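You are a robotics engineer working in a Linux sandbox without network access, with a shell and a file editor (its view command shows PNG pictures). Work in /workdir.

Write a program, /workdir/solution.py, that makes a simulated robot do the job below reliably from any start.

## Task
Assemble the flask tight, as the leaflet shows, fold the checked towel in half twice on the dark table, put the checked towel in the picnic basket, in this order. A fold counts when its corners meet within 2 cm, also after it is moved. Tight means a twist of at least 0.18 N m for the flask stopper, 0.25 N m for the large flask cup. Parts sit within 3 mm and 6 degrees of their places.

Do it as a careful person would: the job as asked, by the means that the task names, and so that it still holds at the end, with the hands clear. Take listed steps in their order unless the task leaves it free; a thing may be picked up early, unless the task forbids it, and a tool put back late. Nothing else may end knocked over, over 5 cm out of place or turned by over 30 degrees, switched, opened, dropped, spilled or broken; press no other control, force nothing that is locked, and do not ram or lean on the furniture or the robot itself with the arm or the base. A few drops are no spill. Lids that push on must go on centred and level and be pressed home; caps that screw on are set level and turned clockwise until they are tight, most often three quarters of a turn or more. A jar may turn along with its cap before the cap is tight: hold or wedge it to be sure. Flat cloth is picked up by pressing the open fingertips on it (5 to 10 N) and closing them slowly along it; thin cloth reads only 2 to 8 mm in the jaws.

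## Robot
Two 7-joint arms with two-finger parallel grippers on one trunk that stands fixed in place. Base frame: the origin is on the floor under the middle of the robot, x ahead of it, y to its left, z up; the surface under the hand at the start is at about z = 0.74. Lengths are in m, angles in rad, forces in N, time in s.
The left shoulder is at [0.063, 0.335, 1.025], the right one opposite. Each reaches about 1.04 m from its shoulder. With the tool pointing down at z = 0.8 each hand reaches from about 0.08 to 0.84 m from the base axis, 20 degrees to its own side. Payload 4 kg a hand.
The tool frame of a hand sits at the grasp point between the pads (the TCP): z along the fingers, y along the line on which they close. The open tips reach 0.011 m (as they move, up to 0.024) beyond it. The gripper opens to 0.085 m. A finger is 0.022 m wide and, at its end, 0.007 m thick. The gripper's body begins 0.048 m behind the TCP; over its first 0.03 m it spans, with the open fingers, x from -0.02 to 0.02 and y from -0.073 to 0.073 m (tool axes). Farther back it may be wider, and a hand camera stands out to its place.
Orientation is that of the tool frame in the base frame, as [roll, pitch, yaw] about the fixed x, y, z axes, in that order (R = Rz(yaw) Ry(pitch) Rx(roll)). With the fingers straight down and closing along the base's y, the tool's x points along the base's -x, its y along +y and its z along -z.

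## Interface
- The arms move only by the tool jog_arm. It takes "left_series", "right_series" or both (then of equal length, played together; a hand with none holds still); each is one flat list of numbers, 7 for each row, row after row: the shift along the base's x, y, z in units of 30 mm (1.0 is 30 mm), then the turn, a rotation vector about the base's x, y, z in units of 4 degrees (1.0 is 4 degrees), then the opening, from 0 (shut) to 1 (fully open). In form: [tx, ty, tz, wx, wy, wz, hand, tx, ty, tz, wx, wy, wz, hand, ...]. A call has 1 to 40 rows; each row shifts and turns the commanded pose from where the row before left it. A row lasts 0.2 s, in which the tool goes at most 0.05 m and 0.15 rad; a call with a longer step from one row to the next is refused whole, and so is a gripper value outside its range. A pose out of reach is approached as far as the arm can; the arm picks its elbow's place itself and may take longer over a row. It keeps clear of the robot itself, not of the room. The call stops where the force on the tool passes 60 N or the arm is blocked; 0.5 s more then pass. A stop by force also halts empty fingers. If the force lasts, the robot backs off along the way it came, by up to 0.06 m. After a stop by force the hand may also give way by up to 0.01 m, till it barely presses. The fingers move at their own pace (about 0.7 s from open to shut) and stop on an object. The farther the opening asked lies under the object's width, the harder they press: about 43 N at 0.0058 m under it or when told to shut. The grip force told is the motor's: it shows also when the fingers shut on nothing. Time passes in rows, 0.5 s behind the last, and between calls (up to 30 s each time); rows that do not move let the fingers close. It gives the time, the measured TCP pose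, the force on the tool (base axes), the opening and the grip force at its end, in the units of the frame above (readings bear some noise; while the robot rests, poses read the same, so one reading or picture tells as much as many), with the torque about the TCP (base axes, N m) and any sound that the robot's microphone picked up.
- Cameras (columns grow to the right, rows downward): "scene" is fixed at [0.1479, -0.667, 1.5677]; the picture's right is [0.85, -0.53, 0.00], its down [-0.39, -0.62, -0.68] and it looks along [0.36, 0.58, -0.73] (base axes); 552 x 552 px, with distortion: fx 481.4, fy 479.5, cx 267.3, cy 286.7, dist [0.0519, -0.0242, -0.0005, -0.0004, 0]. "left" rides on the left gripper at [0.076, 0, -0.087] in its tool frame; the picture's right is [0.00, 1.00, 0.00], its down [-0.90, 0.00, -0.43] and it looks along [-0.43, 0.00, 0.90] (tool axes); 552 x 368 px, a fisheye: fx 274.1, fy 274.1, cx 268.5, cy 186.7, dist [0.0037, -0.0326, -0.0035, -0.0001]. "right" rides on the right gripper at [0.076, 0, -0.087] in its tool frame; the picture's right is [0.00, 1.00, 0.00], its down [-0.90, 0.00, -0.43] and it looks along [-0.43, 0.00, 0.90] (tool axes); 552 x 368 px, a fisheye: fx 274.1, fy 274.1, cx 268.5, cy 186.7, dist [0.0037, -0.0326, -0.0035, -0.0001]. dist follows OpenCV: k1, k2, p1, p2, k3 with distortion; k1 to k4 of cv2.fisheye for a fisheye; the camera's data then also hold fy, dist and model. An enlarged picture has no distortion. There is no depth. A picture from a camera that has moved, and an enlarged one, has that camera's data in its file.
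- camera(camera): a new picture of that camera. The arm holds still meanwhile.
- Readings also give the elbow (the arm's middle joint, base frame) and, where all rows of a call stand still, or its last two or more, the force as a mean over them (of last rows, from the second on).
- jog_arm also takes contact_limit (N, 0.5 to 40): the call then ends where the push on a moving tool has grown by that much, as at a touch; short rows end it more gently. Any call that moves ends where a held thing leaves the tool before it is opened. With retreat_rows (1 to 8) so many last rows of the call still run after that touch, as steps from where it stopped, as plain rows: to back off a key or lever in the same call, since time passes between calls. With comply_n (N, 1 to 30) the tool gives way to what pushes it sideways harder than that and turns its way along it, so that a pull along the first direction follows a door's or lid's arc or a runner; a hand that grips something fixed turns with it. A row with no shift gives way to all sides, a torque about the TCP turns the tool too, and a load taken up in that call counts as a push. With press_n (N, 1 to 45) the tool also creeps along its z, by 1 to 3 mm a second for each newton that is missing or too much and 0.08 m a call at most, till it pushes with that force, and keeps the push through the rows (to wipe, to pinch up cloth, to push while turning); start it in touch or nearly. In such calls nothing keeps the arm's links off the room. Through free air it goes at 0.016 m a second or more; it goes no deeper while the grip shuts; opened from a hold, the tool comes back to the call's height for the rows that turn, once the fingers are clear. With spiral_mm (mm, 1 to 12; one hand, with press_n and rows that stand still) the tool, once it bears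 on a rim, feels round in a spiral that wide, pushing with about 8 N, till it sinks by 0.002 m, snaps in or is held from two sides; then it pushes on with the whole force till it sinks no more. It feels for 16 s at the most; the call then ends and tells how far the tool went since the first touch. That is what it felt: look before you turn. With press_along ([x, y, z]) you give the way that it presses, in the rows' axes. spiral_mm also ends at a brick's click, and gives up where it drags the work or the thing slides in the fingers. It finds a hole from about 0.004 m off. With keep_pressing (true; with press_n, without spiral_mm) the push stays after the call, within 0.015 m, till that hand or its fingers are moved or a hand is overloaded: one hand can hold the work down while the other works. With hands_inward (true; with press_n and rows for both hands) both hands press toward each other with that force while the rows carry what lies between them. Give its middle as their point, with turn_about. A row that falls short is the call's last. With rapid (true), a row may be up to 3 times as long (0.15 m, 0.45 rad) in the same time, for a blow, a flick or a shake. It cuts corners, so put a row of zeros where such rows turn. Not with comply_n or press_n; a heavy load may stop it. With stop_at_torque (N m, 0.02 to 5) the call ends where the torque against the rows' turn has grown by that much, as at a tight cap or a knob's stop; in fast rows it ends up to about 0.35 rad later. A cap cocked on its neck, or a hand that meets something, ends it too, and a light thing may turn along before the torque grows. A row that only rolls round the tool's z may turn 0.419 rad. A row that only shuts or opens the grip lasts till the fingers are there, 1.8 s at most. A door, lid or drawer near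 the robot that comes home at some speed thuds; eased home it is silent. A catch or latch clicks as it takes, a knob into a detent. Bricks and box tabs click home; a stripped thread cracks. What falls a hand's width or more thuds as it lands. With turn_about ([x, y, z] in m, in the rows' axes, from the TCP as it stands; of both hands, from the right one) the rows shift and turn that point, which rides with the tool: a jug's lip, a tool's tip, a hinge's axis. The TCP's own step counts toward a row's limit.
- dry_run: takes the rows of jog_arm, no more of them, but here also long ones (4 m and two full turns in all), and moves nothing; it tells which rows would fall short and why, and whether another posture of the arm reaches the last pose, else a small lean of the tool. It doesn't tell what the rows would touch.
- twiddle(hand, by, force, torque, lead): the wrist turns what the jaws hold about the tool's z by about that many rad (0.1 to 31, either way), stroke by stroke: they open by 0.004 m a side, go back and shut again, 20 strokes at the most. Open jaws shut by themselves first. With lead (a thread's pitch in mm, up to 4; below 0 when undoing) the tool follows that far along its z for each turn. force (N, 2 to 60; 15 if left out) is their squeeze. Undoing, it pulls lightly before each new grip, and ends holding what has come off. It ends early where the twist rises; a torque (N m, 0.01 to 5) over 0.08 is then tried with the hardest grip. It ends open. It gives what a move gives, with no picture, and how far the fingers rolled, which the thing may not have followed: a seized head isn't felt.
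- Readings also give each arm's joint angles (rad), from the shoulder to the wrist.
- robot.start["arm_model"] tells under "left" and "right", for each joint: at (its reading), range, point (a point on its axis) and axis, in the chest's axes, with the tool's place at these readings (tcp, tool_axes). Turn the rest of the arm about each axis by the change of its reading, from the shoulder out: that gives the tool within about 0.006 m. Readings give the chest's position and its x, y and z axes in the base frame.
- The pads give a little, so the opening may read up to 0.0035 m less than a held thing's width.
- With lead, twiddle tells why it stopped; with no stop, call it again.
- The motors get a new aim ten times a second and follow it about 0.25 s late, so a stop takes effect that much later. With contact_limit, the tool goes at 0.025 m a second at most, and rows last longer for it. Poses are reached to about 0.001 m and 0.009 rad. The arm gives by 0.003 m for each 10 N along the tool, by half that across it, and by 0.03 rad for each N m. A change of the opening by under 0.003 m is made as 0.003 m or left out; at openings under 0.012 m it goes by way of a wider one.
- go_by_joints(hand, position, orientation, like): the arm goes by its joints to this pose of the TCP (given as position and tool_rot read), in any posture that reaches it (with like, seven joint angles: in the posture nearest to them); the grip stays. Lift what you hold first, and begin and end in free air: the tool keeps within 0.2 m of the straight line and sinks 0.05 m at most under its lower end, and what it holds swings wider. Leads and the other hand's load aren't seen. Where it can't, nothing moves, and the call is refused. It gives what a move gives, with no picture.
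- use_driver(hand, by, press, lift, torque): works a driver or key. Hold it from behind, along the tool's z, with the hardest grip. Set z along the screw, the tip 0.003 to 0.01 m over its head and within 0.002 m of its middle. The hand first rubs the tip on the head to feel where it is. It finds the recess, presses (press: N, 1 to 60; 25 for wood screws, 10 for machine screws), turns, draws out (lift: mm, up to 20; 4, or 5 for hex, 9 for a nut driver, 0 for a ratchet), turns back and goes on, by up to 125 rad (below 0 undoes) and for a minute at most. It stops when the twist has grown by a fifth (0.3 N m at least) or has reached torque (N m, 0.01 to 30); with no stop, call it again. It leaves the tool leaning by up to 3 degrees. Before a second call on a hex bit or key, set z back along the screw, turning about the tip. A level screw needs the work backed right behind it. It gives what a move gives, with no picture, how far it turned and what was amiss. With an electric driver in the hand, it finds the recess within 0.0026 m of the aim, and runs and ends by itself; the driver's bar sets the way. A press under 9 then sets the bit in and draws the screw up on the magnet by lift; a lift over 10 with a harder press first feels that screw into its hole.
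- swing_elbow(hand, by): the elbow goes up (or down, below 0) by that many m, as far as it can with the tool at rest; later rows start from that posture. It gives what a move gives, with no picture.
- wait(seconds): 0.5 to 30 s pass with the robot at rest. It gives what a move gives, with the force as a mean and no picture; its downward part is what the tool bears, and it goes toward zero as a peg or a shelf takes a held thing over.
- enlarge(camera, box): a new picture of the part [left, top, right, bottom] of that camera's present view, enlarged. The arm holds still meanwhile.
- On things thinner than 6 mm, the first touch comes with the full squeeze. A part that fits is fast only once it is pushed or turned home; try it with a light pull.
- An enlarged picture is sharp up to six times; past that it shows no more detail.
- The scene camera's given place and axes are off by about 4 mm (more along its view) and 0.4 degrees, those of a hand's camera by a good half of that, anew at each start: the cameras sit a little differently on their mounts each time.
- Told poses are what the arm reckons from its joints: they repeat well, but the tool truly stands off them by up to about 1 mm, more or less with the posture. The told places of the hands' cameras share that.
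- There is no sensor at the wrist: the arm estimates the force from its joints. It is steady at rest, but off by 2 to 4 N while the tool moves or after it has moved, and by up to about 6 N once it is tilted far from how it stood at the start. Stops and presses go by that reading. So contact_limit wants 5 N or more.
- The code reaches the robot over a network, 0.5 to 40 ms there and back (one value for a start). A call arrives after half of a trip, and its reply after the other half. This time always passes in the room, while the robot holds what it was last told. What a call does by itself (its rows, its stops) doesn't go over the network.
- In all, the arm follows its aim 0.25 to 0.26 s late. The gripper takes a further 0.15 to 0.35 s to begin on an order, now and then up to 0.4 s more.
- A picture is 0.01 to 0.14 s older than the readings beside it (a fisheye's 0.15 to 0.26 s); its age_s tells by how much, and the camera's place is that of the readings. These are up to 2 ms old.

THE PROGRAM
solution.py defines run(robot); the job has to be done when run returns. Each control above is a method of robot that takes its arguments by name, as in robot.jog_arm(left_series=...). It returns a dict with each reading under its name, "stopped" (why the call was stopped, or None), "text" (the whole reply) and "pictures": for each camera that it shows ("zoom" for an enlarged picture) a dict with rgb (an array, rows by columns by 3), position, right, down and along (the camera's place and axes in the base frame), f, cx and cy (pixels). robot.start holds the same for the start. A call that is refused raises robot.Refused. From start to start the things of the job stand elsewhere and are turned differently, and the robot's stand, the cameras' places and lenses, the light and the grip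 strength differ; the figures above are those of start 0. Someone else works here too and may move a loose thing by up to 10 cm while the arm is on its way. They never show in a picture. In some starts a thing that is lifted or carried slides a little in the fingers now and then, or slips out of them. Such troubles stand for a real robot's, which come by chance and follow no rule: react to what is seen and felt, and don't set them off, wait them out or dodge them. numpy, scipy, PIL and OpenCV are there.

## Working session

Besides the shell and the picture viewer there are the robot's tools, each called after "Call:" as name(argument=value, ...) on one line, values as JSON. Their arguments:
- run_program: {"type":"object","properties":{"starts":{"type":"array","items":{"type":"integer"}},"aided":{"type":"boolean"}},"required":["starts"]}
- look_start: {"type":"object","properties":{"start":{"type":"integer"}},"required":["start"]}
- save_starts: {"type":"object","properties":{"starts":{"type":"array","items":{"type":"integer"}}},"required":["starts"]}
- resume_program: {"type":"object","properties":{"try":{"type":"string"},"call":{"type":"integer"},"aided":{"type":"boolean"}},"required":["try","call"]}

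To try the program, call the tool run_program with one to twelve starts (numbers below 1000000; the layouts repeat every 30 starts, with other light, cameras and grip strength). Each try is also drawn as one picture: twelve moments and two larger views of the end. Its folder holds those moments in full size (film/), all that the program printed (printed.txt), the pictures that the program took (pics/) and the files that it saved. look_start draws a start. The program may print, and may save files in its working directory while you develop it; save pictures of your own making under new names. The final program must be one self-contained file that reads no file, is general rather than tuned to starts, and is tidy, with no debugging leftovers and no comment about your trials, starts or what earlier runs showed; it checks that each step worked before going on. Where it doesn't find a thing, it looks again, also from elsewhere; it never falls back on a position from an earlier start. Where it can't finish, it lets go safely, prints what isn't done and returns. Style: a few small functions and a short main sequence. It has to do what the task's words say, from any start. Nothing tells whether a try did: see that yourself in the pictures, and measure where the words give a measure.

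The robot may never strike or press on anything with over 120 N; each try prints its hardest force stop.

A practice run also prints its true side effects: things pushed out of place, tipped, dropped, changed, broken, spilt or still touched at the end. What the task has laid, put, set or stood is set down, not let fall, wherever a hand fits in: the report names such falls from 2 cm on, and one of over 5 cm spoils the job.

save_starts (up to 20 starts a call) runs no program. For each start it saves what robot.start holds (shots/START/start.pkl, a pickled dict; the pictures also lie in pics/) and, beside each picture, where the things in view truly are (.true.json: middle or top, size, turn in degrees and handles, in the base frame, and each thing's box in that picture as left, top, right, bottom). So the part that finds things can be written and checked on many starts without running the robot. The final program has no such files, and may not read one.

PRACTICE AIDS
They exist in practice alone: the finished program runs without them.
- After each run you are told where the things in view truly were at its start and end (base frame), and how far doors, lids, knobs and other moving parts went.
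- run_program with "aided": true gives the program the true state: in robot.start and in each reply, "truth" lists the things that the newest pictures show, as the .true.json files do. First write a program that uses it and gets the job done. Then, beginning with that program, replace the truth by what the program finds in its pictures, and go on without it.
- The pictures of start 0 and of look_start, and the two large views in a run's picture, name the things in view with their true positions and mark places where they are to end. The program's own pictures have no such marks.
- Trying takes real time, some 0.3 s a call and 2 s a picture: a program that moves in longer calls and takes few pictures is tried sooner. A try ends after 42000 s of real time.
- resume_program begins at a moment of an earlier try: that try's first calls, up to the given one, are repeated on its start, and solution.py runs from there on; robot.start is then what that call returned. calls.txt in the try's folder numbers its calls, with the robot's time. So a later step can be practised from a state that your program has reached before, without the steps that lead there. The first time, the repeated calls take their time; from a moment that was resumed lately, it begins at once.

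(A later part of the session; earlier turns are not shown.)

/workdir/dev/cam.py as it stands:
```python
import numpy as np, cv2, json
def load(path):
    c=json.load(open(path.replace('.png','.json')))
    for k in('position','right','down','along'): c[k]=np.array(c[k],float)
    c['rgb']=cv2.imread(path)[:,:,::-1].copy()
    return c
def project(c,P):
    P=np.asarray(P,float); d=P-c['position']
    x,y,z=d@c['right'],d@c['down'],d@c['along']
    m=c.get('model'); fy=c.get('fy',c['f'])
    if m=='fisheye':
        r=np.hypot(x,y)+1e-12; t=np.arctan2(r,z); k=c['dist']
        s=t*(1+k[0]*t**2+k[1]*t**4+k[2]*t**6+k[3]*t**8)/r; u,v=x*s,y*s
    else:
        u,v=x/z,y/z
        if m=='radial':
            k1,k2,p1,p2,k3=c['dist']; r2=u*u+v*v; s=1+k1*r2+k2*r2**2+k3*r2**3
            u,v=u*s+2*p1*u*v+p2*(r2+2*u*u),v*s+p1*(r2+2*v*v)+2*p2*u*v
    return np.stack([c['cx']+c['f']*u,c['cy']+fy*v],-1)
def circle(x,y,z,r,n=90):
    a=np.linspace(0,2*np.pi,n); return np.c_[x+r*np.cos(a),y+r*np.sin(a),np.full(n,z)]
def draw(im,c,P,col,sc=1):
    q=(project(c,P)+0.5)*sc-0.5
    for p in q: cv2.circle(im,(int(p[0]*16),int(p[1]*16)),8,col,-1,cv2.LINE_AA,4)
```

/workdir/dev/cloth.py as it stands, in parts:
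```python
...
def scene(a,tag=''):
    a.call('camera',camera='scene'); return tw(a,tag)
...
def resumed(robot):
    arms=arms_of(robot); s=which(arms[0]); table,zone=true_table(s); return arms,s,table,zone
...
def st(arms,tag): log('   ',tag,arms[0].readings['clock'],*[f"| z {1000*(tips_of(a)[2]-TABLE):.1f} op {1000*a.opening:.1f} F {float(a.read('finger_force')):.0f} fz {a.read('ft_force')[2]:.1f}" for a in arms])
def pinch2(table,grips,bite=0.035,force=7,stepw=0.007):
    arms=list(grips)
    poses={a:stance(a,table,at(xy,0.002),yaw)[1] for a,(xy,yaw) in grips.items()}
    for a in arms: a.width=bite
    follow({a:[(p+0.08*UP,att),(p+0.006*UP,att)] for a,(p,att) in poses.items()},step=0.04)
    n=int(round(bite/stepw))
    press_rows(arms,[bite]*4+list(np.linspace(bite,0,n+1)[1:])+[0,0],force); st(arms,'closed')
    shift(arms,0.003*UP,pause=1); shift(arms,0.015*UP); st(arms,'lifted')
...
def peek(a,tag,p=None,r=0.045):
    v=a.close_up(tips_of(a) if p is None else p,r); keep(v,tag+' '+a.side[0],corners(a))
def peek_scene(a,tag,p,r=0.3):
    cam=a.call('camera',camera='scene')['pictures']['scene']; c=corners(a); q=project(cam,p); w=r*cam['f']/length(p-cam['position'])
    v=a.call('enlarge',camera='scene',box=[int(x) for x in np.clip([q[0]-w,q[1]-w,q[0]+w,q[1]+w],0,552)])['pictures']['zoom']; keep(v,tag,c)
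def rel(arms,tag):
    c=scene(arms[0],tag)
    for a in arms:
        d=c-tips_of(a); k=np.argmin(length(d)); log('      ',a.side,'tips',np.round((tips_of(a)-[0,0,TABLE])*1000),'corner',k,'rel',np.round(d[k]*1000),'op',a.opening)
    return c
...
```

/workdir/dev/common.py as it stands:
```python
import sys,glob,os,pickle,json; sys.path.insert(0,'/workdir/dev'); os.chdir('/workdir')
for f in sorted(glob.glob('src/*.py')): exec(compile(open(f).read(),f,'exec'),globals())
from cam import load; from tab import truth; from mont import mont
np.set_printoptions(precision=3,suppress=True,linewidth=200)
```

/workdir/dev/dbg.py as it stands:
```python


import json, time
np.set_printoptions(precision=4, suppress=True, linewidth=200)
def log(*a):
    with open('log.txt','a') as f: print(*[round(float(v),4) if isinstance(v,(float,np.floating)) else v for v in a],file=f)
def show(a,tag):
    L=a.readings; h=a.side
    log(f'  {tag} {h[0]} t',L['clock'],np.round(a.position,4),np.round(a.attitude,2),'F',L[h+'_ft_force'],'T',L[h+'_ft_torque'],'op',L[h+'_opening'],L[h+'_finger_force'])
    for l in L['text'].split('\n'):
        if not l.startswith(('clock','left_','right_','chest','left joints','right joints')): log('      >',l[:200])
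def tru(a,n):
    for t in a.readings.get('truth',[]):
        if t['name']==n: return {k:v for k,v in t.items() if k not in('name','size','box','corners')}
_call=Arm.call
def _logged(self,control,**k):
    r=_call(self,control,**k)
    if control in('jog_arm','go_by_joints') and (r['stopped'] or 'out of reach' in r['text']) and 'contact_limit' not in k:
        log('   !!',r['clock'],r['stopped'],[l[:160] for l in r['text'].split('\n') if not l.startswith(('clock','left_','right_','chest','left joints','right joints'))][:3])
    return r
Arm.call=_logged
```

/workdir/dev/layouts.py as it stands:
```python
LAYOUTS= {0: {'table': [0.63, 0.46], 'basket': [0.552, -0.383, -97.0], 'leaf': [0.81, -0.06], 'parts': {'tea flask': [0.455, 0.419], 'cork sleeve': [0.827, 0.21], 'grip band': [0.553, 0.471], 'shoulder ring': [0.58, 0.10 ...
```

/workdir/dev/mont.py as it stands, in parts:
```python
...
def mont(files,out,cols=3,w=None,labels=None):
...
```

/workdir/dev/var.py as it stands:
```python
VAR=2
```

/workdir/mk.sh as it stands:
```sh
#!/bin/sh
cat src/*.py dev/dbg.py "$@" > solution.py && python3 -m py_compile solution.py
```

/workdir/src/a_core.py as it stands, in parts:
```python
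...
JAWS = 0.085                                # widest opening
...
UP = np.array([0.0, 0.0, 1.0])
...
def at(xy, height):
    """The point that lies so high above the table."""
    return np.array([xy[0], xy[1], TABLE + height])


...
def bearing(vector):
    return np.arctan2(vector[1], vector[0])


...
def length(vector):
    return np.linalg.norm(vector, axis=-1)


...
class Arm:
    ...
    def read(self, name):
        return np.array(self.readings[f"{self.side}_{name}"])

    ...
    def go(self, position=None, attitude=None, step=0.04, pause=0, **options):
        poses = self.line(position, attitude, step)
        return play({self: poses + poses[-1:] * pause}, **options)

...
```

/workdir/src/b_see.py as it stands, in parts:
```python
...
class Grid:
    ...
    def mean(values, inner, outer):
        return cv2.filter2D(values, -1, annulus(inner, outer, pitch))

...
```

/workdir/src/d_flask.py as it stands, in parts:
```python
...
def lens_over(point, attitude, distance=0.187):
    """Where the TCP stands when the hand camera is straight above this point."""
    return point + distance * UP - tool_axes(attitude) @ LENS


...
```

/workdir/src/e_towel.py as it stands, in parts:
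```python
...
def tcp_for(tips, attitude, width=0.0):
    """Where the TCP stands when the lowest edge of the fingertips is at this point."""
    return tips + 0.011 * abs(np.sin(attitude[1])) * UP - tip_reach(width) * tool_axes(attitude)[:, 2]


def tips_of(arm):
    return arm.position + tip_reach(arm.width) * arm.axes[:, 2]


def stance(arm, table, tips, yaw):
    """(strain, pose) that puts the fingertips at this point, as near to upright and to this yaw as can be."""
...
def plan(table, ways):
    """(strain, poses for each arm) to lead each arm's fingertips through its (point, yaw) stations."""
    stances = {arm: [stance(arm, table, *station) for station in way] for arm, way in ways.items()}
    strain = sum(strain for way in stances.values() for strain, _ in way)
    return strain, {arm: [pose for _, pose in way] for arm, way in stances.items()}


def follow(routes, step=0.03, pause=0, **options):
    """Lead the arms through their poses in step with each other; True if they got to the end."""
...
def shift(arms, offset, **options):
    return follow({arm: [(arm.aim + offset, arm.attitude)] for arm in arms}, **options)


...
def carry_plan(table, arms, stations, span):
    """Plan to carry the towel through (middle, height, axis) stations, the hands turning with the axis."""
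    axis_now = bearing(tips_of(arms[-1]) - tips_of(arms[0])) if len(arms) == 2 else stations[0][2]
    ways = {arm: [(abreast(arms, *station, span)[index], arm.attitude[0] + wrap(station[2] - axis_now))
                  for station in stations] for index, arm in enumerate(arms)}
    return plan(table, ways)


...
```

Call:
resume_program(try="022_start2", call=140, aided=true)

```text
start 2: the program ran to its end; ended at 326 s after 41 calls; force stops 0; side effects: picnic towel is still touched; picture: runs/028_start2/film.png
truly, at the start (base frame, m): tea flask middle [0.514, 0.281, 0.821], turned 170.0 degrees; cork sleeve middle [0.651, 0.192, 0.77], turned -117.0 degrees; grip band middle [0.392, 0.292, 0.749], turned -10.0 degrees; shoulder ring middle [0.513, 0.378, 0.745], turned 99.0 degrees; leaf infuser middle [0.707, 0.432, 0.765], turned 135.0 degrees; stopper seal middle [0.559, 0.093, 0.746], turned -3.0 degrees; small flask cup middle [0.542, 0.171, 0.764], turned -117.0 degrees; flask stopper middle [0.611, 0.275, 0.751], turned -125.0 degrees; large flask cup middle [0.635, 0.383, 0.771], turned -4.0 degrees; checked towel middle [0.547, -0.132, 0.762], its own corners [[0.534, -0.098, 0.741], [0.655, -0.196, 0.772], [0.568, -0.145, 0.798], [0.458, -0.041, 0.741]], 23% lying open; dark table top [0.58, 0.41, 0.74], turned -90.0 degrees; picnic basket top [0.512, -0.433, 0.745], turned -93.0 degrees; flask leaflet middle [0.757, -0.14, 0.883], turned -89.0 degrees
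truly, at the end (base frame, m): tea flask middle [0.74, 0.37, 0.821], turned -130.0 degrees; cork sleeve middle [0.74, 0.15, 0.77], turned -49.0 degrees; grip band middle [0.759, 0.219, 0.749], turned -113.0 degrees; shoulder ring middle [0.75, 0.49, 0.745], turned 176.0 degrees; leaf infuser middle [0.707, 0.432, 0.765], turned 135.0 degrees; stopper seal middle [0.6, 0.489, 0.746], turned 108.0 degrees; small flask cup middle [0.641, 0.419, 0.764], turned -66.0 degrees; flask stopper middle [0.67, 0.49, 0.752], turned -14.0 degrees; large flask cup middle [0.759, 0.29, 0.771], turned 82.0 degrees; checked towel middle [0.486, -0.059, 0.759], its own corners [[0.339, -0.11, 0.789], [0.367, -0.109, 0.815], [0.625, -0.068, 0.759], [0.619, -0.084, 0.741]], 37% lying open; dark table top [0.58, 0.41, 0.74], turned -90.0 degrees; picnic basket top [0.512, -0.433, 0.745], turned -93.0 degrees; picnic basket middle [0.512, -0.433, 0.767], turned -93.0 degrees; flask leaflet middle [0.757, -0.14, 0.883], turned -89.0 degrees
```

```bash
cd /workdir && cat runs/028_start2/log.txt
```

```text
 t 274.5 real 3 corners [[347, 215, 1], [344, -207, 14], [658, -203, 12], [634, 219, 4]] open 0.97 top 0.754 {}
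    closed 287.7 | z 5.1 op 7.2 F 4 fz 6.7 | z 2.1 op 7.2 F 3 fz 7.0
    lifted 290.3 | z 16.1 op 2.1 F 24 fz -2.1 | z 17.4 op 2.1 F 22 fz -1.3
pinched t 291.4 real 52 corners [[342, 199, 1], [359, -196, 58], [650, -193, 36], [641, 202, 4]] open 0.94 top 0.798 {}
       left tips [ 644. -193.   36.] corner 2 rel [ 6. -0. -0.] op 0.0021
       right tips [ 359. -196.   38.] corner 1 rel [ 0. -0. 20.] op 0.0021
   !! 295.6 None ['left hand out of reach, approached as far as the arm can: row 14 (row 14: the arm would meet the other arm; short by 0.025 m and 0.07 rad)']
f1 hang t 295.6 real 67 corners [[343, -109, 36], [359, -101, 458], [649, -73, 441], [637, -64, 34]] open 0.09 top 1.198 {}
       left tips [643. -73. 440.] corner 2 rel [ 6. -0.  1.] op 0.0021
       right tips [ 358. -101.  438.] corner 1 rel [ 1. -0. 20.] op 0.0021
   !! 297.4 None ['left hand out of reach, approached as far as the arm can: row 4 (row 4: the arm would meet the other arm; short by 0.017 m and 0.017 rad)']
f1 half t 297.4 real 75 corners [[361, -129, 1], [360, -131, 421], [649, -117, 417], [658, -114, 9]] open 0.08 top 1.161 {}
       left tips [ 643. -117.  415.] corner 2 rel [ 6. -0.  2.] op 0.0021
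       right tips [ 359. -131.  401.] corner 1 rel [ 1. -0. 20.] op 0.0021
f1 arc t 304.1 real 102 corners [[358, -118, 1], [376, -68, 110], [649, -56, 89], [638, -73, 1]] open 0.41 top 0.85 {}
       left tips [643. -56.  90.] corner 2 rel [ 6. -0. -1.] op 0.0021
       right tips [376. -68.  90.] corner 1 rel [ 0.  0. 20.] op 0.0021
f1 arc t 306.1 real 110 corners [[358, -118, 1], [372, -80, 34], [629, -41, 13], [638, -73, 1]] open 0.41 top 0.775 {}
       left tips [623. -40.  14.] corner 2 rel [ 6. -1. -1.] op 0.0021
       right tips [372. -79.  13.] corner 1 rel [ 0. -1. 21.] op 0.0021
    spread 308.8 | z 16.5 op 56.4 F 0 fz 0.3 | z 15.6 op 55.5 F 0 fz -0.1
f1 done t 310.3 real 126 corners [[357, -117, 1], [361, -104, 13], [645, -62, 20], [638, -81, 1]] open 0.41 top 0.775 {}
       left tips [623. -68.  67.] corner 2 rel [ 22.   6. -47.] op 0.0567
       right tips [ 371. -108.   67.] corner 1 rel [-10.   4. -54.] op 0.0555
    closed 322.4 | z 1.3 op 0.0 F 23 fz 7.8 | z 3.0 op 3.6 F 28 fz 7.2
    lifted 324.0 | z 15.7 op 0.0 F 23 fz -0.5 | z 18.7 op 3.6 F 28 fz 0.7
pinched t 325.7 real 181 corners [[339, -110, 49], [367, -109, 75], [625, -68, 19], [619, -84, 1]] open 0.37 top 0.824 {}
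       left tips [377.  69.  66.] corner 1 rel [ -10. -178.    9.] op 0.0
       right tips [ 368. -101.   69.] corner 1 rel [-1. -8.  6.] op 0.0036
```

View /workdir/runs/028_start2/peek.png

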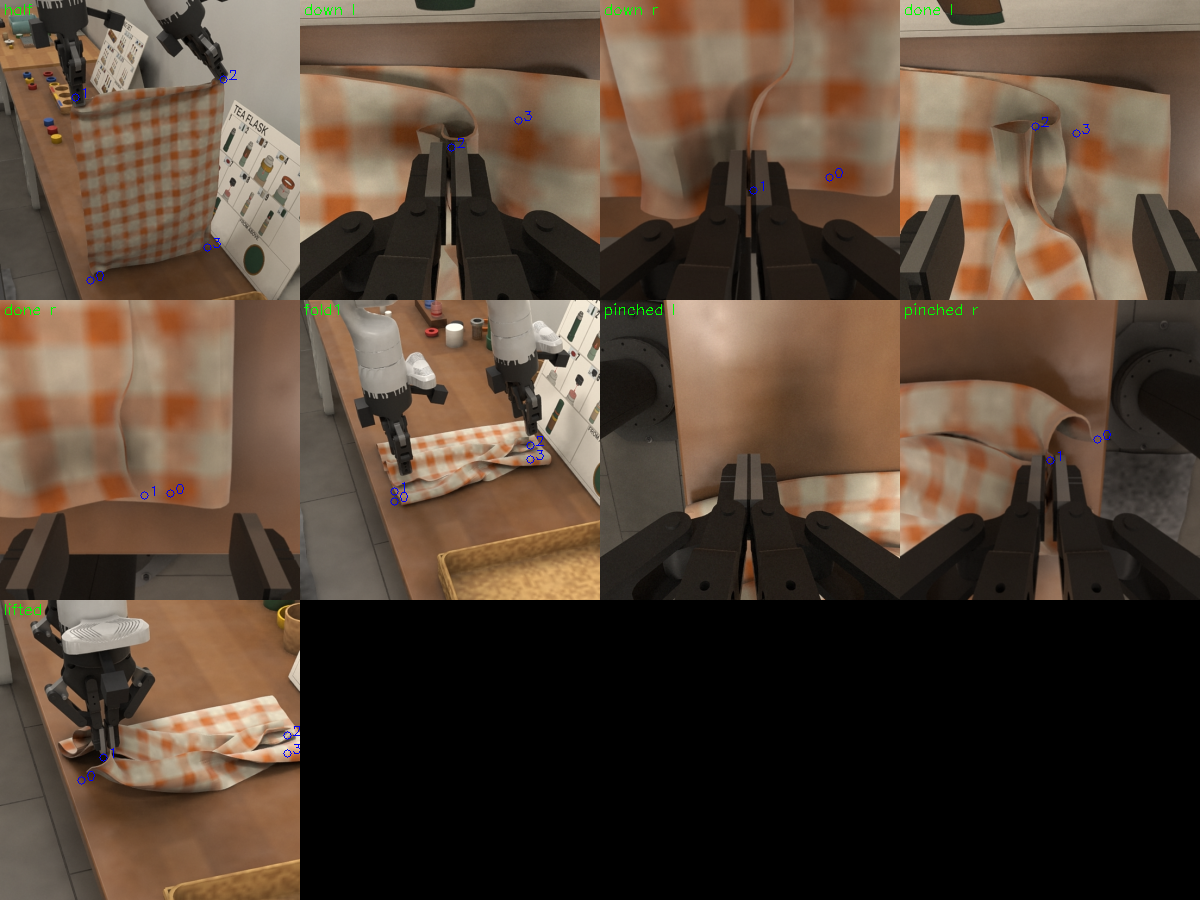

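```bash
cd /workdir
cat >> dev/cloth.py <<'EOF'
def span_of(arms): return length((tips_of(arms[1])-tips_of(arms[0]))[:2])
def carry(table,arms,stations,span,step=0.03,pause=0):
    return follow(carry_plan(table,arms,stations,span)[1],step,pause)
def edge_lay(table,arms,y,hang,end,span,hend=0.004):
    here=(tips_of(arms[0])+tips_of(arms[1]))[:2]/2; axis=bearing(tips_of(arms[1])-tips_of(arms[0])); S=-np.pi/2
    if axis>2: axis-=2*np.pi
    e=table.front-0.04
    carry(table,arms,[(here,hang*0.7,axis),(here*0.7+0.3*np.array([e,y]),hang+0.03,(axis+S)/2),((e+0.03,y),hang+0.03,S),((e,y),hang,S),((e,y),0.4*hang,S)],span,0.035,2); rel(arms,'hang')
    carry(table,arms,[((e+0.08,y),0.06,S),((end-0.03,y),0.025,S),((end,y),hend,S)],span,0.025); rel(arms,'laid')
def open_up(arms,w=0.02):
    for a in arms: a.width=w
    shift(arms,0*UP); shift(arms,0.06*UP,step=0.02,pause=2)
def plough(table,ways,h=0.004,pitch=0.5):
    routes={}
    for a,(p,q) in ways.items():
        a.width=0; att=np.array([bearing(q-p),pitch,0])
        routes[a]=[(tcp_for(at(xy,z),att),att) for xy,z in ((p,0.06),(p,h),(q,h),(q,0.06))]
    follow({a:r[:2] for a,r in routes.items()},pause=1); follow({a:r[2:3] for a,r in routes.items()},0.012); st(list(ways),'ploughed'); follow({a:r[3:] for a,r in routes.items()},pause=2)
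def over(table,grips,h=0.1):
    follow({a:[(a.aim+0.04*UP,a.attitude),stance(a,table,at(xy,h),yaw)[1]] for a,(xy,yaw) in grips.items()},0.045)
EOF
cat > dev/x8.py <<'EOF'
def run(robot):
    arms,s,table,zone=resumed(robot); L,R=arms; c=scene(L)[:,:2]; q=np.pi/2
    pinch2(table,{L:(c[0]+[0.02,-0.014],-q),R:(c[1]+[0.018,0.012],q)},0.036); rel(arms,'pinched')
    edge_lay(table,arms,0,0.3,0.615,span_of(arms)); open_up(arms); c=rel(arms,'released'); peek_scene(L,'laid',at([0.5,0],0))
    for a in arms: peek(a,'rel',at(tips_of(a),0),0.07)
    T={a:tips_of(a)[:2] for a in arms}
    plough(table,{a:(T[a]+[-0.06,0.005*a.winding],T[a]+[0.035,-0.005*a.winding]) for a in arms}); c=rel(arms,'swept'); peek_scene(L,'swept',at([0.5,0],0))
    far,near=(c[0,:2]+c[1,:2])/2,(c[2,:2]+c[3,:2])/2; u=(far-near)/length(far-near)
    pinch2(table,{L:(far-0.014*u,0),R:(near+0.014*u,0)},0.034); rel(arms,'pinched')
    edge_lay(table,arms,0,0.2,0.58,span_of(arms),0.012); open_up(arms); c=rel(arms,'fold1'); peek_scene(L,'fold1',at([0.5,0],0))
    near=c[:,:2].mean(0); far=(tips_of(L)+tips_of(R))[:2]/2+[0.012,0]; far[1]=near[1]+(far[1]-near[1]); u=(far-near)/length(far-near); log(near,far)
    g={L:(far-0.018*u,0),R:(near+0.016*u,0)}; L.go(L.aim+[0.03,0,0.03]); R.go(at([0.4,-0.15],0.12)); over(table,g)
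    pinch2(table,g,0.07); rel(arms,'pinched')
    for a in arms: peek(a,'pinched',r=0.07)
    edge_lay(table,arms,0,0.13,0.53,span_of(arms),0.025); open_up(arms); c=rel(arms,'fold2'); peek_scene(L,'fold2',at([0.48,0],0),0.18)
    L.go(at([0.45,0.35],0.25)); R.width=JAWS; p=at(c[:,:2].mean(0),0); att=np.array([0,0.2,0]); R.go(lens_over(p,att,0.25),att,pause=3); peek(R,'corners',p,0.06); peek(R,'top',at([0.47,0],0),0.16)
EOF
./mk.sh dev/layouts.py dev/cloth.py dev/var.py dev/x8.py
```

```text
(no output)
```

Call:
resume_program(try="022_start2", call=140, aided=true)

```text
start 2: the program ran to its end; ended at 352 s after 63 calls; force stops 0; side effects: none; picture: runs/029_start2/film.png
truly, at the start (base frame, m): tea flask middle [0.514, 0.281, 0.821], turned 170.0 degrees; cork sleeve middle [0.651, 0.192, 0.77], turned -117.0 degrees; grip band middle [0.392, 0.292, 0.749], turned -10.0 degrees; shoulder ring middle [0.513, 0.378, 0.745], turned 99.0 degrees; leaf infuser middle [0.707, 0.432, 0.765], turned 135.0 degrees; stopper seal middle [0.559, 0.093, 0.746], turned -3.0 degrees; small flask cup middle [0.542, 0.171, 0.764], turned -117.0 degrees; flask stopper middle [0.611, 0.275, 0.751], turned -125.0 degrees; large flask cup middle [0.635, 0.383, 0.771], turned -4.0 degrees; checked towel middle [0.547, -0.132, 0.762], its own corners [[0.534, -0.098, 0.741], [0.655, -0.196, 0.772], [0.568, -0.145, 0.798], [0.458, -0.041, 0.741]], 23% lying open; dark table top [0.58, 0.41, 0.74], turned -90.0 degrees; picnic basket top [0.512, -0.433, 0.745], turned -93.0 degrees; flask leaflet middle [0.757, -0.14, 0.883], turned -89.0 degrees
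truly, at the end (base frame, m): tea flask middle [0.74, 0.37, 0.821], turned -130.0 degrees; cork sleeve middle [0.74, 0.15, 0.77], turned -49.0 degrees; grip band middle [0.759, 0.219, 0.749], turned -113.0 degrees; shoulder ring middle [0.75, 0.49, 0.745], turned 176.0 degrees; leaf infuser middle [0.707, 0.432, 0.765], turned 135.0 degrees; stopper seal middle [0.6, 0.489, 0.746], turned 108.0 degrees; small flask cup middle [0.641, 0.419, 0.764], turned -66.0 degrees; flask stopper middle [0.67, 0.49, 0.752], turned -14.0 degrees; large flask cup middle [0.759, 0.29, 0.771], turned 82.0 degrees; checked towel middle [0.573, 0.0, 0.742], its own corners [[0.687, 0.212, 0.744], [0.672, -0.209, 0.752], [0.427, -0.215, 0.741], [0.433, 0.212, 0.75]], 82% lying open; dark table top [0.58, 0.41, 0.74], turned -90.0 degrees; picnic basket top [0.512, -0.433, 0.745], turned -93.0 degrees; flask leaflet middle [0.757, -0.14, 0.883], turned -89.0 degrees; red airlock middle [0.63, 0.543, 0.778], turned -90.0 degrees; yellow vented lid middle [0.415, 0.59, 0.75], turned -90.0 degrees; airlock bell middle [0.51, 0.6, 0.755], turned -90.0 degrees
```

```bash
cd /workdir && cat runs/029_start2/log.txt
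```

```text
 t 274.5 real 2 corners [[347, 215, 1], [344, -207, 14], [658, -203, 12], [634, 219, 4]] open 0.97 top 0.754 {}
    closed 287.0 | z 2.2 op 7.5 F 6 fz 8.1 | z 2.7 op 2.4 F 26 fz 7.1
    lifted 289.1 | z 17.7 op 2.1 F 26 fz -2.5 | z 17.7 op 2.4 F 26 fz 0.2
pinched t 289.1 real 50 corners [[366, 214, 16], [361, -210, 19], [645, -203, 11], [628, 224, 4]] open 0.95 top 0.774 {}
       left tips [367. 201.  18.] corner 0 rel [-1. 13. -2.] op 0.0021
       right tips [ 362. -195.   18.] corner 1 rel [ -1. -15.   1.] op 0.0024
hang t 294.0 real 70 corners [[289, 213, 116], [288, -213, 119], [299, -215, -168], [287, 210, -165]] open 0.13 top 0.874 {}
       left tips [290. 199. 119.] corner 0 rel [-1. 14. -3.] op 0.0021
       right tips [ 289. -198.  118.] corner 1 rel [ -1. -15.   1.] op 0.0024
laid t 297.9 real 88 corners [[615, 212, 5], [611, -213, 4], [331, -214, 1], [335, 215, 11]] open 0.92 top 0.761 {}
       left tips [616. 198.   7.] corner 0 rel [-1. 14. -2.] op 0.0021
       right tips [ 615. -198.    6.] corner 1 rel [ -4. -15.  -2.] op 0.0024
released t 301.4 real 98 corners [[605, 217, 6], [599, -213, 6], [331, -214, 1], [335, 215, 11]] open 0.91 top 0.758 {}
       left tips [615. 199.  62.] corner 0 rel [-10.  18. -56.] op 0.0201
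       right tips [ 614. -198.   64.] corner 1 rel [-15. -15. -58.] op 0.0195
    ploughed 307.7 | z 6.6 op 0.0 F 22 fz 3.0 | z 6.8 op 0.0 F 23 fz 3.5
swept t 309.0 real 115 corners [[687, 212, 4], [672, -209, 12], [427, -215, 1], [433, 212, 10]] open 0.82 top 0.758 {}
       left tips [651. 205.  62.] corner 0 rel [ 36.   7. -58.] op 0.0
       right tips [ 648. -203.   61.] corner 1 rel [ 24.  -6. -49.] op 0.0
   !! 314.4 stopped in row 8 (left hand): the arm was blocked (arm near the other arm); the commanded pose is now the measured one ['left hand out of reach, approached as far as the arm can: row 8 (row 8: the arm would meet the other arm; short by 0.018 m and 0.017 rad)', 'right hand out of reach, approached as far as the arm can: row 8 (row 8: the arm would meet the other arm; short by 0.025 m and 0.035 rad)', 'stops so far: 1']
    closed 317.5 | z 51.3 op 0.0 F 21 fz 0.3 | z 51.3 op 0.0 F 21 fz -0.2
    lifted 319.9 | z 69.6 op 0.0 F 22 fz -0.7 | z 70.0 op 0.0 F 21 fz 0.4
pinched t 319.9 real 126 corners [[687, 212, 4], [672, -209, 12], [427, -215, 1], [433, 212, 10]] open 0.82 top 0.758 {}
       left tips [664.  49.  70.] corner 0 rel [ 23. 163. -66.] op 0.0
       right tips [491. -48.  70.] corner 2 rel [ -64. -167.  -69.] op 0.0
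hang t 325.0 real 131 corners [[687, 212, 4], [672, -209, 12], [427, -215, 1], [433, 212, 10]] open 0.82 top 0.758 {}
       left tips [289.  99.  81.] corner 3 rel [144. 113. -71.] op 0.0
       right tips [ 290. -100.   82.] corner 2 rel [ 137. -115.  -81.] op 0.0
laid t 328.3 real 135 corners [[687, 212, 4], [672, -209, 12], [427, -215, 1], [433, 212, 10]] open 0.82 top 0.758 {}
       left tips [579.  99.  13.] corner 0 rel [108. 113.  -9.] op 0.0
       right tips [580. -99.  13.] corner 1 rel [  92. -110.   -1.] op 0.0
fold1 t 331.7 real 138 corners [[687, 212, 4], [672, -209, 12], [427, -215, 1], [433, 212, 10]] open 0.82 top 0.758 {}
       left tips [580.  99.  73.] corner 0 rel [107. 113. -69.] op 0.0201
       right tips [580. -99.  74.] corner 1 rel [  92. -110.  -62.] op 0.0201
[0.5547 0.    ] [0.5918 0.    ]
   !! 336.2 None ['left hand out of reach, approached as far as the arm can: row 7 (row 7: the arm would meet the other arm; short by 0.014 m and 0.14 rad)', 'right hand out of reach, approached as far as the arm can: row 7 (row 7: the arm would meet the other arm; short by 0.01 m and 0.035 rad)', 'stops so far: 1']
   !! 336.8 stopped in row 1 (left hand): the arm was blocked (hand on the other arm); the commanded pose is now the measured one ['left hand out of reach, approached as far as the arm can: row 1 (row 1: the arm would meet the other arm; short by 0.008 m and 0.052 rad)', 'right hand out of reach, approached as far as the arm can: row 1 (row 1: the arm would meet the other arm; short by 0.01 m and 0.035 rad)', 'stops so far: 2']
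    closed 340.9 | z 86.3 op 0.0 F 21 fz -0.3 | z 84.9 op 0.0 F 23 fz 0.7
    lifted 342.5 | z 105.0 op 0.0 F 22 fz -0.7 | z 103.0 op 0.0 F 22 fz -0.1
pinched t 342.5 real 150 corners [[687, 212, 4], [672, -209, 12], [427, -215, 1], [433, 212, 10]] open 0.82 top 0.758 {}
       left tips [589.  41. 105.] corner 0 rel [  98.  171. -101.] op 0.0
       right tips [520. -42. 103.] corner 2 rel [ -93. -173. -102.] op 0.0
   !! 343.5 None ['left hand out of reach, approached as far as the arm can: row 2 (row 2: the arm would meet the other arm; short by 0.015 m and 0.035 rad)', 'stops so far: 2']
hang t 343.5 real 154 corners [[687, 212, 4], [672, -209, 12], [427, -215, 1], [433, 212, 10]] open 0.82 top 0.758 {}
       left tips [578.  43. 101.] corner 0 rel [109. 169. -97.] op 0.0
       right tips [502. -45. 108.] corner 2 rel [ -75. -170. -107.] op 0.0
   !! 344.6 None ['left hand out of reach, approached as far as the arm can: row 2 (row 2: the arm would meet the other arm; short by 0.004 m and 0.017 rad)', 'stops so far: 2']
laid t 344.6 real 156 corners [[687, 212, 4], [672, -209, 12], [427, -215, 1], [433, 212, 10]] open 0.82 top 0.758 {}
       left tips [537.  47.  92.] corner 3 rel [-104.  165.  -82.] op 0.0
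       right tips [474. -48.  99.] corner 2 rel [ -47. -167.  -98.] op 0.0
fold2 t 347.6 real 159 corners [[687, 212, 4], [672, -209, 12], [427, -215, 1], [433, 212, 10]] open 0.82 top 0.758 {}
       left tips [537.  47. 152.] corner 3 rel [-104.  165. -142.] op 0.0201
       right tips [475. -48. 159.] corner 2 rel [ -48. -167. -158.] op 0.0201
```

View /workdir/runs/029_start2/peek.png

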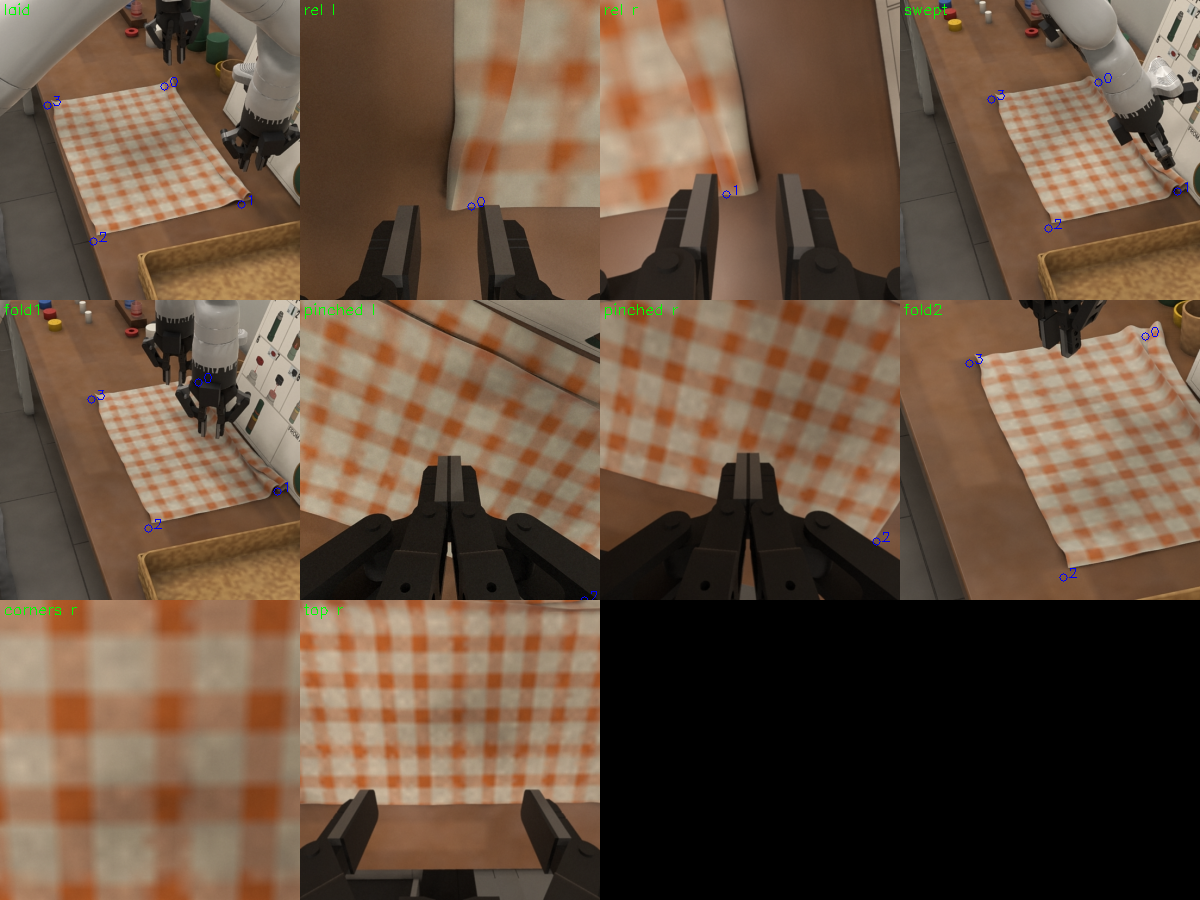

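```bash
cd /workdir
cat > dev/x8.py <<'EOF'
def one_lay(table,a,y,hang,end,yaw,hend):
    here=tips_of(a)[:2]; e=table.front-0.04; y0=a.attitude[0]
    go=lambda st,step,pause=0: follow(plan(table,{a:[(at(xy,h),w) for xy,h,w in st]})[1],step,pause)
    go([(here,hang*0.7,y0),(here,hang+0.04,y0),((e+0.03,y),hang+0.04,yaw),((e,y),hang,yaw),((e,y),0.6*hang,yaw)],0.025,2); rel([a],'hang'); peek_scene(a,'hang',tips_of(a)-0.1*UP,0.2)
    go([((e+0.08,y),0.06,yaw),((end-0.03,y),0.035,yaw),((end,y),hend,yaw)],0.025); rel([a],'laid')
def run(robot):
    arms,s,table,zone=resumed(robot); L,R=arms; c=scene(L)[:,:2]; q=np.pi/2
    pinch2(table,{L:(c[0]+[0.02,-0.014],-q),R:(c[1]+[0.018,0.012],q)},0.036); rel(arms,'pinched')
    edge_lay(table,arms,0,0.3,0.625,span_of(arms)); open_up(arms); c=rel(arms,'released')
    pinch2(table,{L:(c[3,:2]+[0.153,-0.014],-q),R:(c[2,:2]+[0.156,0.014],q)},0.034); rel(arms,'pinched')
    edge_lay(table,arms,0,0.15,0.56,span_of(arms),0.012); open_up(arms); c=rel(arms,'fold1'); peek_scene(L,'fold1',at([0.5,0],0))
    for a,k in zip(arms,(3,2)): peek(a,'fold1',c[k],0.05)
    L.go(at([0.45,0.4],0.25)); mid=c[2:,:2].mean(0)+[0.08,0]; over(table,{R:(mid,0)})
    pinch2(table,{R:(mid,0)},0.074); rel([R],'pinched'); peek(R,'pinched',r=0.08)
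    one_lay(table,R,0,0.18,0.56,q,0.03); open_up([R],0.03); c=rel([R],'fold2'); peek_scene(L,'fold2',at([0.48,0],0),0.18)
    R.width=JAWS; p=at(c[:,:2].mean(0),0); att=np.array([0,0.2,0]); R.go(lens_over(p,att,0.25),att,pause=3); peek(R,'corners',p,0.06); peek(R,'top',at([0.47,0],0),0.16)
EOF
./mk.sh dev/layouts.py dev/cloth.py dev/var.py dev/x8.py
```

```text
(no output)
```

Call:
resume_program(try="022_start2", call=140, aided=true)

```text
start 2: the program ran to its end; ended at 351 s after 54 calls; force stops 0; side effects: none; picture: runs/030_start2/film.png
truly, at the start (base frame, m): tea flask middle [0.514, 0.281, 0.821], turned 170.0 degrees; cork sleeve middle [0.651, 0.192, 0.77], turned -117.0 degrees; grip band middle [0.392, 0.292, 0.749], turned -10.0 degrees; shoulder ring middle [0.513, 0.378, 0.745], turned 99.0 degrees; leaf infuser middle [0.707, 0.432, 0.765], turned 135.0 degrees; stopper seal middle [0.559, 0.093, 0.746], turned -3.0 degrees; small flask cup middle [0.542, 0.171, 0.764], turned -117.0 degrees; flask stopper middle [0.611, 0.275, 0.751], turned -125.0 degrees; large flask cup middle [0.635, 0.383, 0.771], turned -4.0 degrees; checked towel middle [0.547, -0.132, 0.762], its own corners [[0.534, -0.098, 0.741], [0.655, -0.196, 0.772], [0.568, -0.145, 0.798], [0.458, -0.041, 0.741]], 23% lying open; dark table top [0.58, 0.41, 0.74], turned -90.0 degrees; picnic basket top [0.512, -0.433, 0.745], turned -93.0 degrees; flask leaflet middle [0.757, -0.14, 0.883], turned -89.0 degrees
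truly, at the end (base frame, m): tea flask middle [0.74, 0.37, 0.821], turned -130.0 degrees; cork sleeve middle [0.74, 0.15, 0.77], turned -49.0 degrees; grip band middle [0.759, 0.219, 0.749], turned -113.0 degrees; shoulder ring middle [0.75, 0.49, 0.745], turned 176.0 degrees; leaf infuser middle [0.707, 0.432, 0.765], turned 135.0 degrees; stopper seal middle [0.6, 0.489, 0.746], turned 108.0 degrees; small flask cup middle [0.641, 0.419, 0.764], turned -66.0 degrees; flask stopper middle [0.67, 0.49, 0.752], turned -14.0 degrees; large flask cup middle [0.759, 0.29, 0.771], turned 82.0 degrees; checked towel middle [0.473, -0.009, 0.745], its own corners [[0.34, -0.065, 0.741], [0.371, -0.064, 0.741], [0.386, -0.08, 0.742], [0.361, -0.069, 0.754]], 28% lying open; dark table top [0.58, 0.41, 0.74], turned -90.0 degrees; picnic basket top [0.512, -0.433, 0.745], turned -93.0 degrees; yellow vented lid middle [0.415, 0.59, 0.75], turned -90.0 degrees; red airlock middle [0.63, 0.543, 0.778], turned -90.0 degrees; airlock bell middle [0.51, 0.6, 0.755], turned -90.0 degrees; blue airlock middle [0.63, 0.605, 0.778], turned -90.0 degrees
```

```bash
cd /workdir && cat runs/030_start2/log.txt | grep -v "tips \["
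```

```text
 t 274.5 real 3 corners [[347, 215, 1], [344, -207, 14], [658, -203, 12], [634, 219, 4]] open 0.97 top 0.754 {}
    closed 287.4 | z 2.2 op 7.5 F 6 fz 5.8 | z 2.7 op 2.7 F 26 fz 7.1
    lifted 289.4 | z 18.0 op 2.4 F 28 fz -0.9 | z 18.0 op 2.4 F 26 fz 0.6
pinched t 289.4 real 59 corners [[365, 215, 16], [361, -211, 20], [641, -207, 10], [628, 222, 3]] open 0.94 top 0.775 {}
hang t 294.6 real 85 corners [[288, 212, 116], [288, -214, 120], [280, -205, -166], [302, 219, -138]] open 0.14 top 0.875 {}
laid t 299.1 real 107 corners [[623, 212, 5], [618, -213, 5], [343, -198, 1], [389, 230, 11]] open 0.86 top 0.773 {}
released t 302.6 real 118 corners [[627, 194, 38], [654, -214, 14], [344, -197, 1], [393, 230, 11]] open 0.93 top 0.778 {}
    closed 308.4 | z 1.8 op 2.4 F 28 fz 8.6 | z 2.9 op 2.1 F 28 fz 8.9
    lifted 310.1 | z 16.4 op 2.4 F 28 fz -1.4 | z 17.8 op 1.5 F 28 fz -0.2
pinched t 310.1 real 144 corners [[670, 206, 14], [640, -223, 13], [358, -199, 1], [412, 229, 11]] open 0.89 top 0.77 {}
hang t 314.4 real 161 corners [[310, 203, -73], [310, -222, -78], [261, -232, -73], [286, 197, -81]] open 0.14 top 0.811 {}
laid t 317.5 real 177 corners [[426, 206, 1], [428, -230, 1], [426, -233, 2], [425, 197, 15]] open 0.49 top 0.763 {}
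fold1 t 320.1 real 186 corners [[426, 206, 1], [428, -230, 1], [425, -232, 2], [425, 196, 15]] open 0.5 top 0.759 {}
    closed 333.1 | z 3.5 op 3.3 F 28 fz 7.0
    lifted 334.7 | z 16.5 op 3.3 F 28 fz -0.3
pinched t 334.7 real 227 corners [[427, 187, 1], [427, -206, 1], [426, -206, 2], [426, 174, 15]] open 0.44 top 0.788 {}
hang t 341.0 real 265 corners [[275, -47, -126], [281, -56, -93], [277, -75, -81], [258, -44, -103]] open 0.07 top 0.862 {}
laid t 344.2 real 286 corners [[340, -65, 1], [371, -64, 1], [386, -80, 2], [361, -69, 14]] open 0.25 top 0.784 {}
fold2 t 347.0 real 297 corners [[340, -65, 1], [371, -64, 1], [386, -80, 2], [361, -69, 14]] open 0.28 top 0.765 {}
```

View /workdir/runs/030_start2/peek.png

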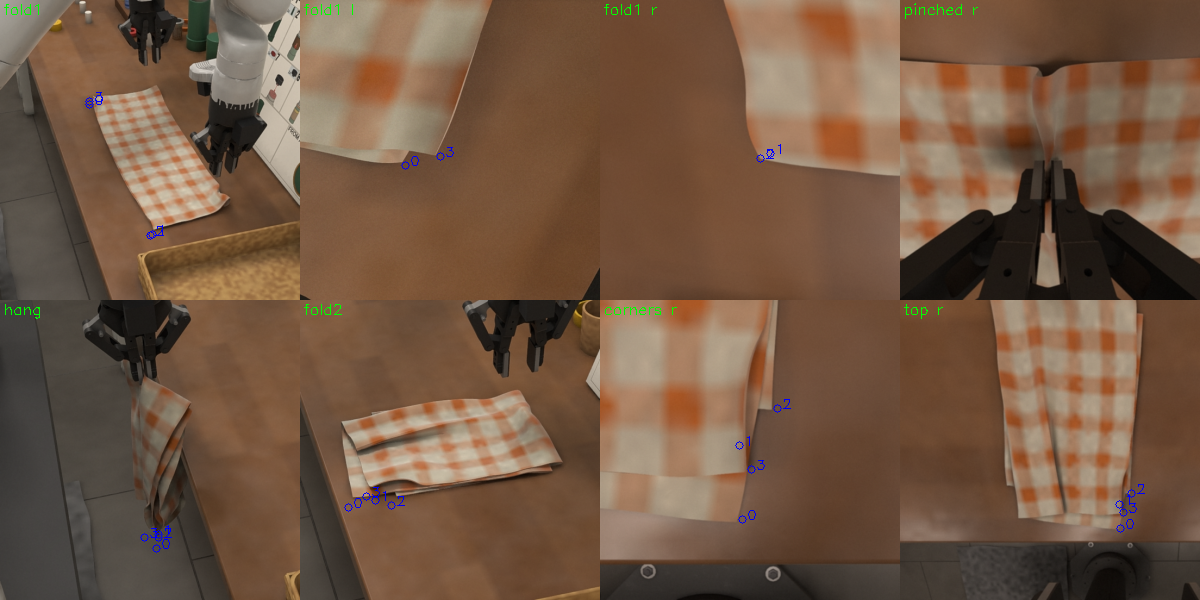

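```bash
cd /workdir
grep -h calibrate runs/017_start*/log.txt | cut -c1-80; python3 - <<'EOF'
exec(open('dev/common.py').read())
ims=[]
for s,k in ((2,3),(5,2),(13,2)):
    views,c,front,near,y=pickle.load(open(f'runs/022_start{s}/sight{k}.pkl','rb'))
    ims+=[v['rgb'][...,::-1] for v in views]
mont(ims,'pics/m.png',2)
exec(open('dev/layouts.py').read())
for s,Y in LAYOUTS.items():
    b=Y['basket']; print(s,np.round(Y['table'],2),np.round(b,2),'far end',round(np.hypot(b[0]+0.11-0.06,b[1]+0.335),2),'near end',round(np.hypot(b[0]-0.11-0.06,b[1]+0.335),2),end=' | \n' if s%2 else ' | ')
r=pickle.load(open('shots/0/start.pkl','rb')); print([j['range'] for j in r['arm_model']['left']['joints']] if 'joints' in r['arm_model']['left'] else r['arm_model']['left'])
EOF
```

```text
calibrate [ 0.4562  0.4184 -0.0007 -0.0034] [0.0002]
calibrate [ 0.505   0.2792 -0.0003 -0.0011] [0.0001]
calibrate [ 0.4906 -0.4099  0.0016  0.0011] [0.0003]
calibrate [ 0.5789  0.4144  0.0012 -0.0003] [0.0002]
calibrate [0.4734 0.2814 0.0002 0.0004] [0.0004]
0 [0.63 0.46] [  0.55  -0.38 -97.  ] far end 0.6 near end 0.39 | 1 [0.53 0.16] [  0.5   -0.69 -90.  ] far end 0.65 near end 0.48 | 
2 [0.58 0.41] [  0.51  -0.43 -93.  ] far end 0.57 near end 0.36 | 3 [0.53 0.46] [  0.47  -0.34 -86.  ] far end 0.52 near end 0.3 | 
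4 [0.58 0.41] [  0.5   -0.41 -81.  ] far end 0.56 near end 0.34 | 5 [0.58 0.51] [  0.58  -0.36 -95.  ] far end 0.63 near end 0.41 | 
6 [0.58 0.41] [  0.59  -0.45 -95.  ] far end 0.65 near end 0.43 | 7 [0.63 0.46] [  0.55  -0.37 -86.  ] far end 0.6 near end 0.38 | 
8 [0.58 0.51] [  0.5   -0.31 -87.  ] far end 0.55 near end 0.33 | 9 [0.58 0.41] [  0.56  -0.42 -90.  ] far end 0.62 near end 0.4 | 
10 [0.58 0.61] [  0.61  -0.24 -87.  ] far end 0.67 near end 0.45 | 11 [0.58 0.41] [  0.55  -0.46 -95.  ] far end 0.62 near end 0.4 | 
12 [0.53 0.46] [  0.5   -0.38 -83.  ] far end 0.55 near end 0.33 | 13 [0.63 0.56] [  0.66  -0.28 -84.  ] far end 0.71 near end 0.49 | 
14 [0.58 0.51] [  0.5   -0.37 -88.  ] far end 0.55 near end 0.33 | 15 [0.63 0.36] [  0.57  -0.5  -91.  ] far end 0.65 near end 0.44 | 
16 [0.53 0.36] [  0.44  -0.48 -92.  ] far end 0.51 near end 0.31 | 17 [0.53 0.36] [  0.44  -0.49 -86.  ] far end 0.51 near end 0.31 | 
18 [0.58 0.31] [  0.54  -0.53 -80.  ] far end 0.62 near end 0.42 | 19 [0.53 0.36] [  0.54  -0.42 -86.  ] far end 0.59 near end 0.38 | 
20 [0.58 0.41] [  0.5   -0.45 -92.  ] far end 0.57 near end 0.35 | 21 [0.58 0.01] [  0.53  -0.86 -90.  ] far end 0.78 near end 0.63 | 
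22 [0.68 0.31] [  0.59  -0.45 -95.  ] far end 0.65 near end 0.44 | 23 [0.58 0.41] [  0.61  -0.45 -89.  ] far end 0.67 near end 0.45 | 
24 [0.58 0.41] [  0.51  -0.43 -93.  ] far end 0.57 near end 0.35 | 25 [0.53 0.36] [  0.51  -0.5  -91.  ] far end 0.58 near end 0.38 | 
26 [0.53 0.36] [  0.44  -0.52 -92.  ] far end 0.52 near end 0.33 | 27 [0.63 0.46] [  0.55  -0.41 -96.  ] far end 0.6 near end 0.38 | 
28 [0.58 0.31] [   0.54   -0.54 -100.  ] far end 0.63 near end 0.43 | 29 [0.48 0.21] [  0.43  -0.6  -90.  ] far end 0.55 near end 0.37 | 
{'at': [0.53442, 0.26372, 1.10898, 1.46014, -0.23702, 1.55875, -2.57872], 'range': [[-3.05433, 3.05433], [-2.19911, 2.19911], [-3.05433, 3.05433], [0.03491, 2.53073], [-3.05433, 3.05433], [-2.04204, 2.04204], [-3.05433, 3.05433]], 'point': [[0.06, 0.33, -0.1284], [0.0627, 0.3346, 0.0], [0.1132, 0.3122, 0.2031], [0.1637, 0.279, 0.4047], [0.3432, 0.3849, 0.4014], [0.4329, 0.4413, 0.4005], [0.4336, 0.4412, 0.233]], 'axis': [[0.0, 0.0, -1.0], [0.5093, 0.8606, 0.0], [0.2243, -0.1327, 0.9654], [-0.5169, 0.8236, 0.2333], [0.8458, 0.5334, -0.0089], [-0.5334, 0.8459, -0.0016], [0.0035, 0.0003, -1.0]], 'slides': [False, False, False, False, False, False, False], 'tcp': [0.4341, 0.4412, 0.091], 'tool_axes': [[-1.0, 0.0003, -0.0035], [0.0003, 1.0, 0.0003], [0.0035, 0.0003, -1.0]]}
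```

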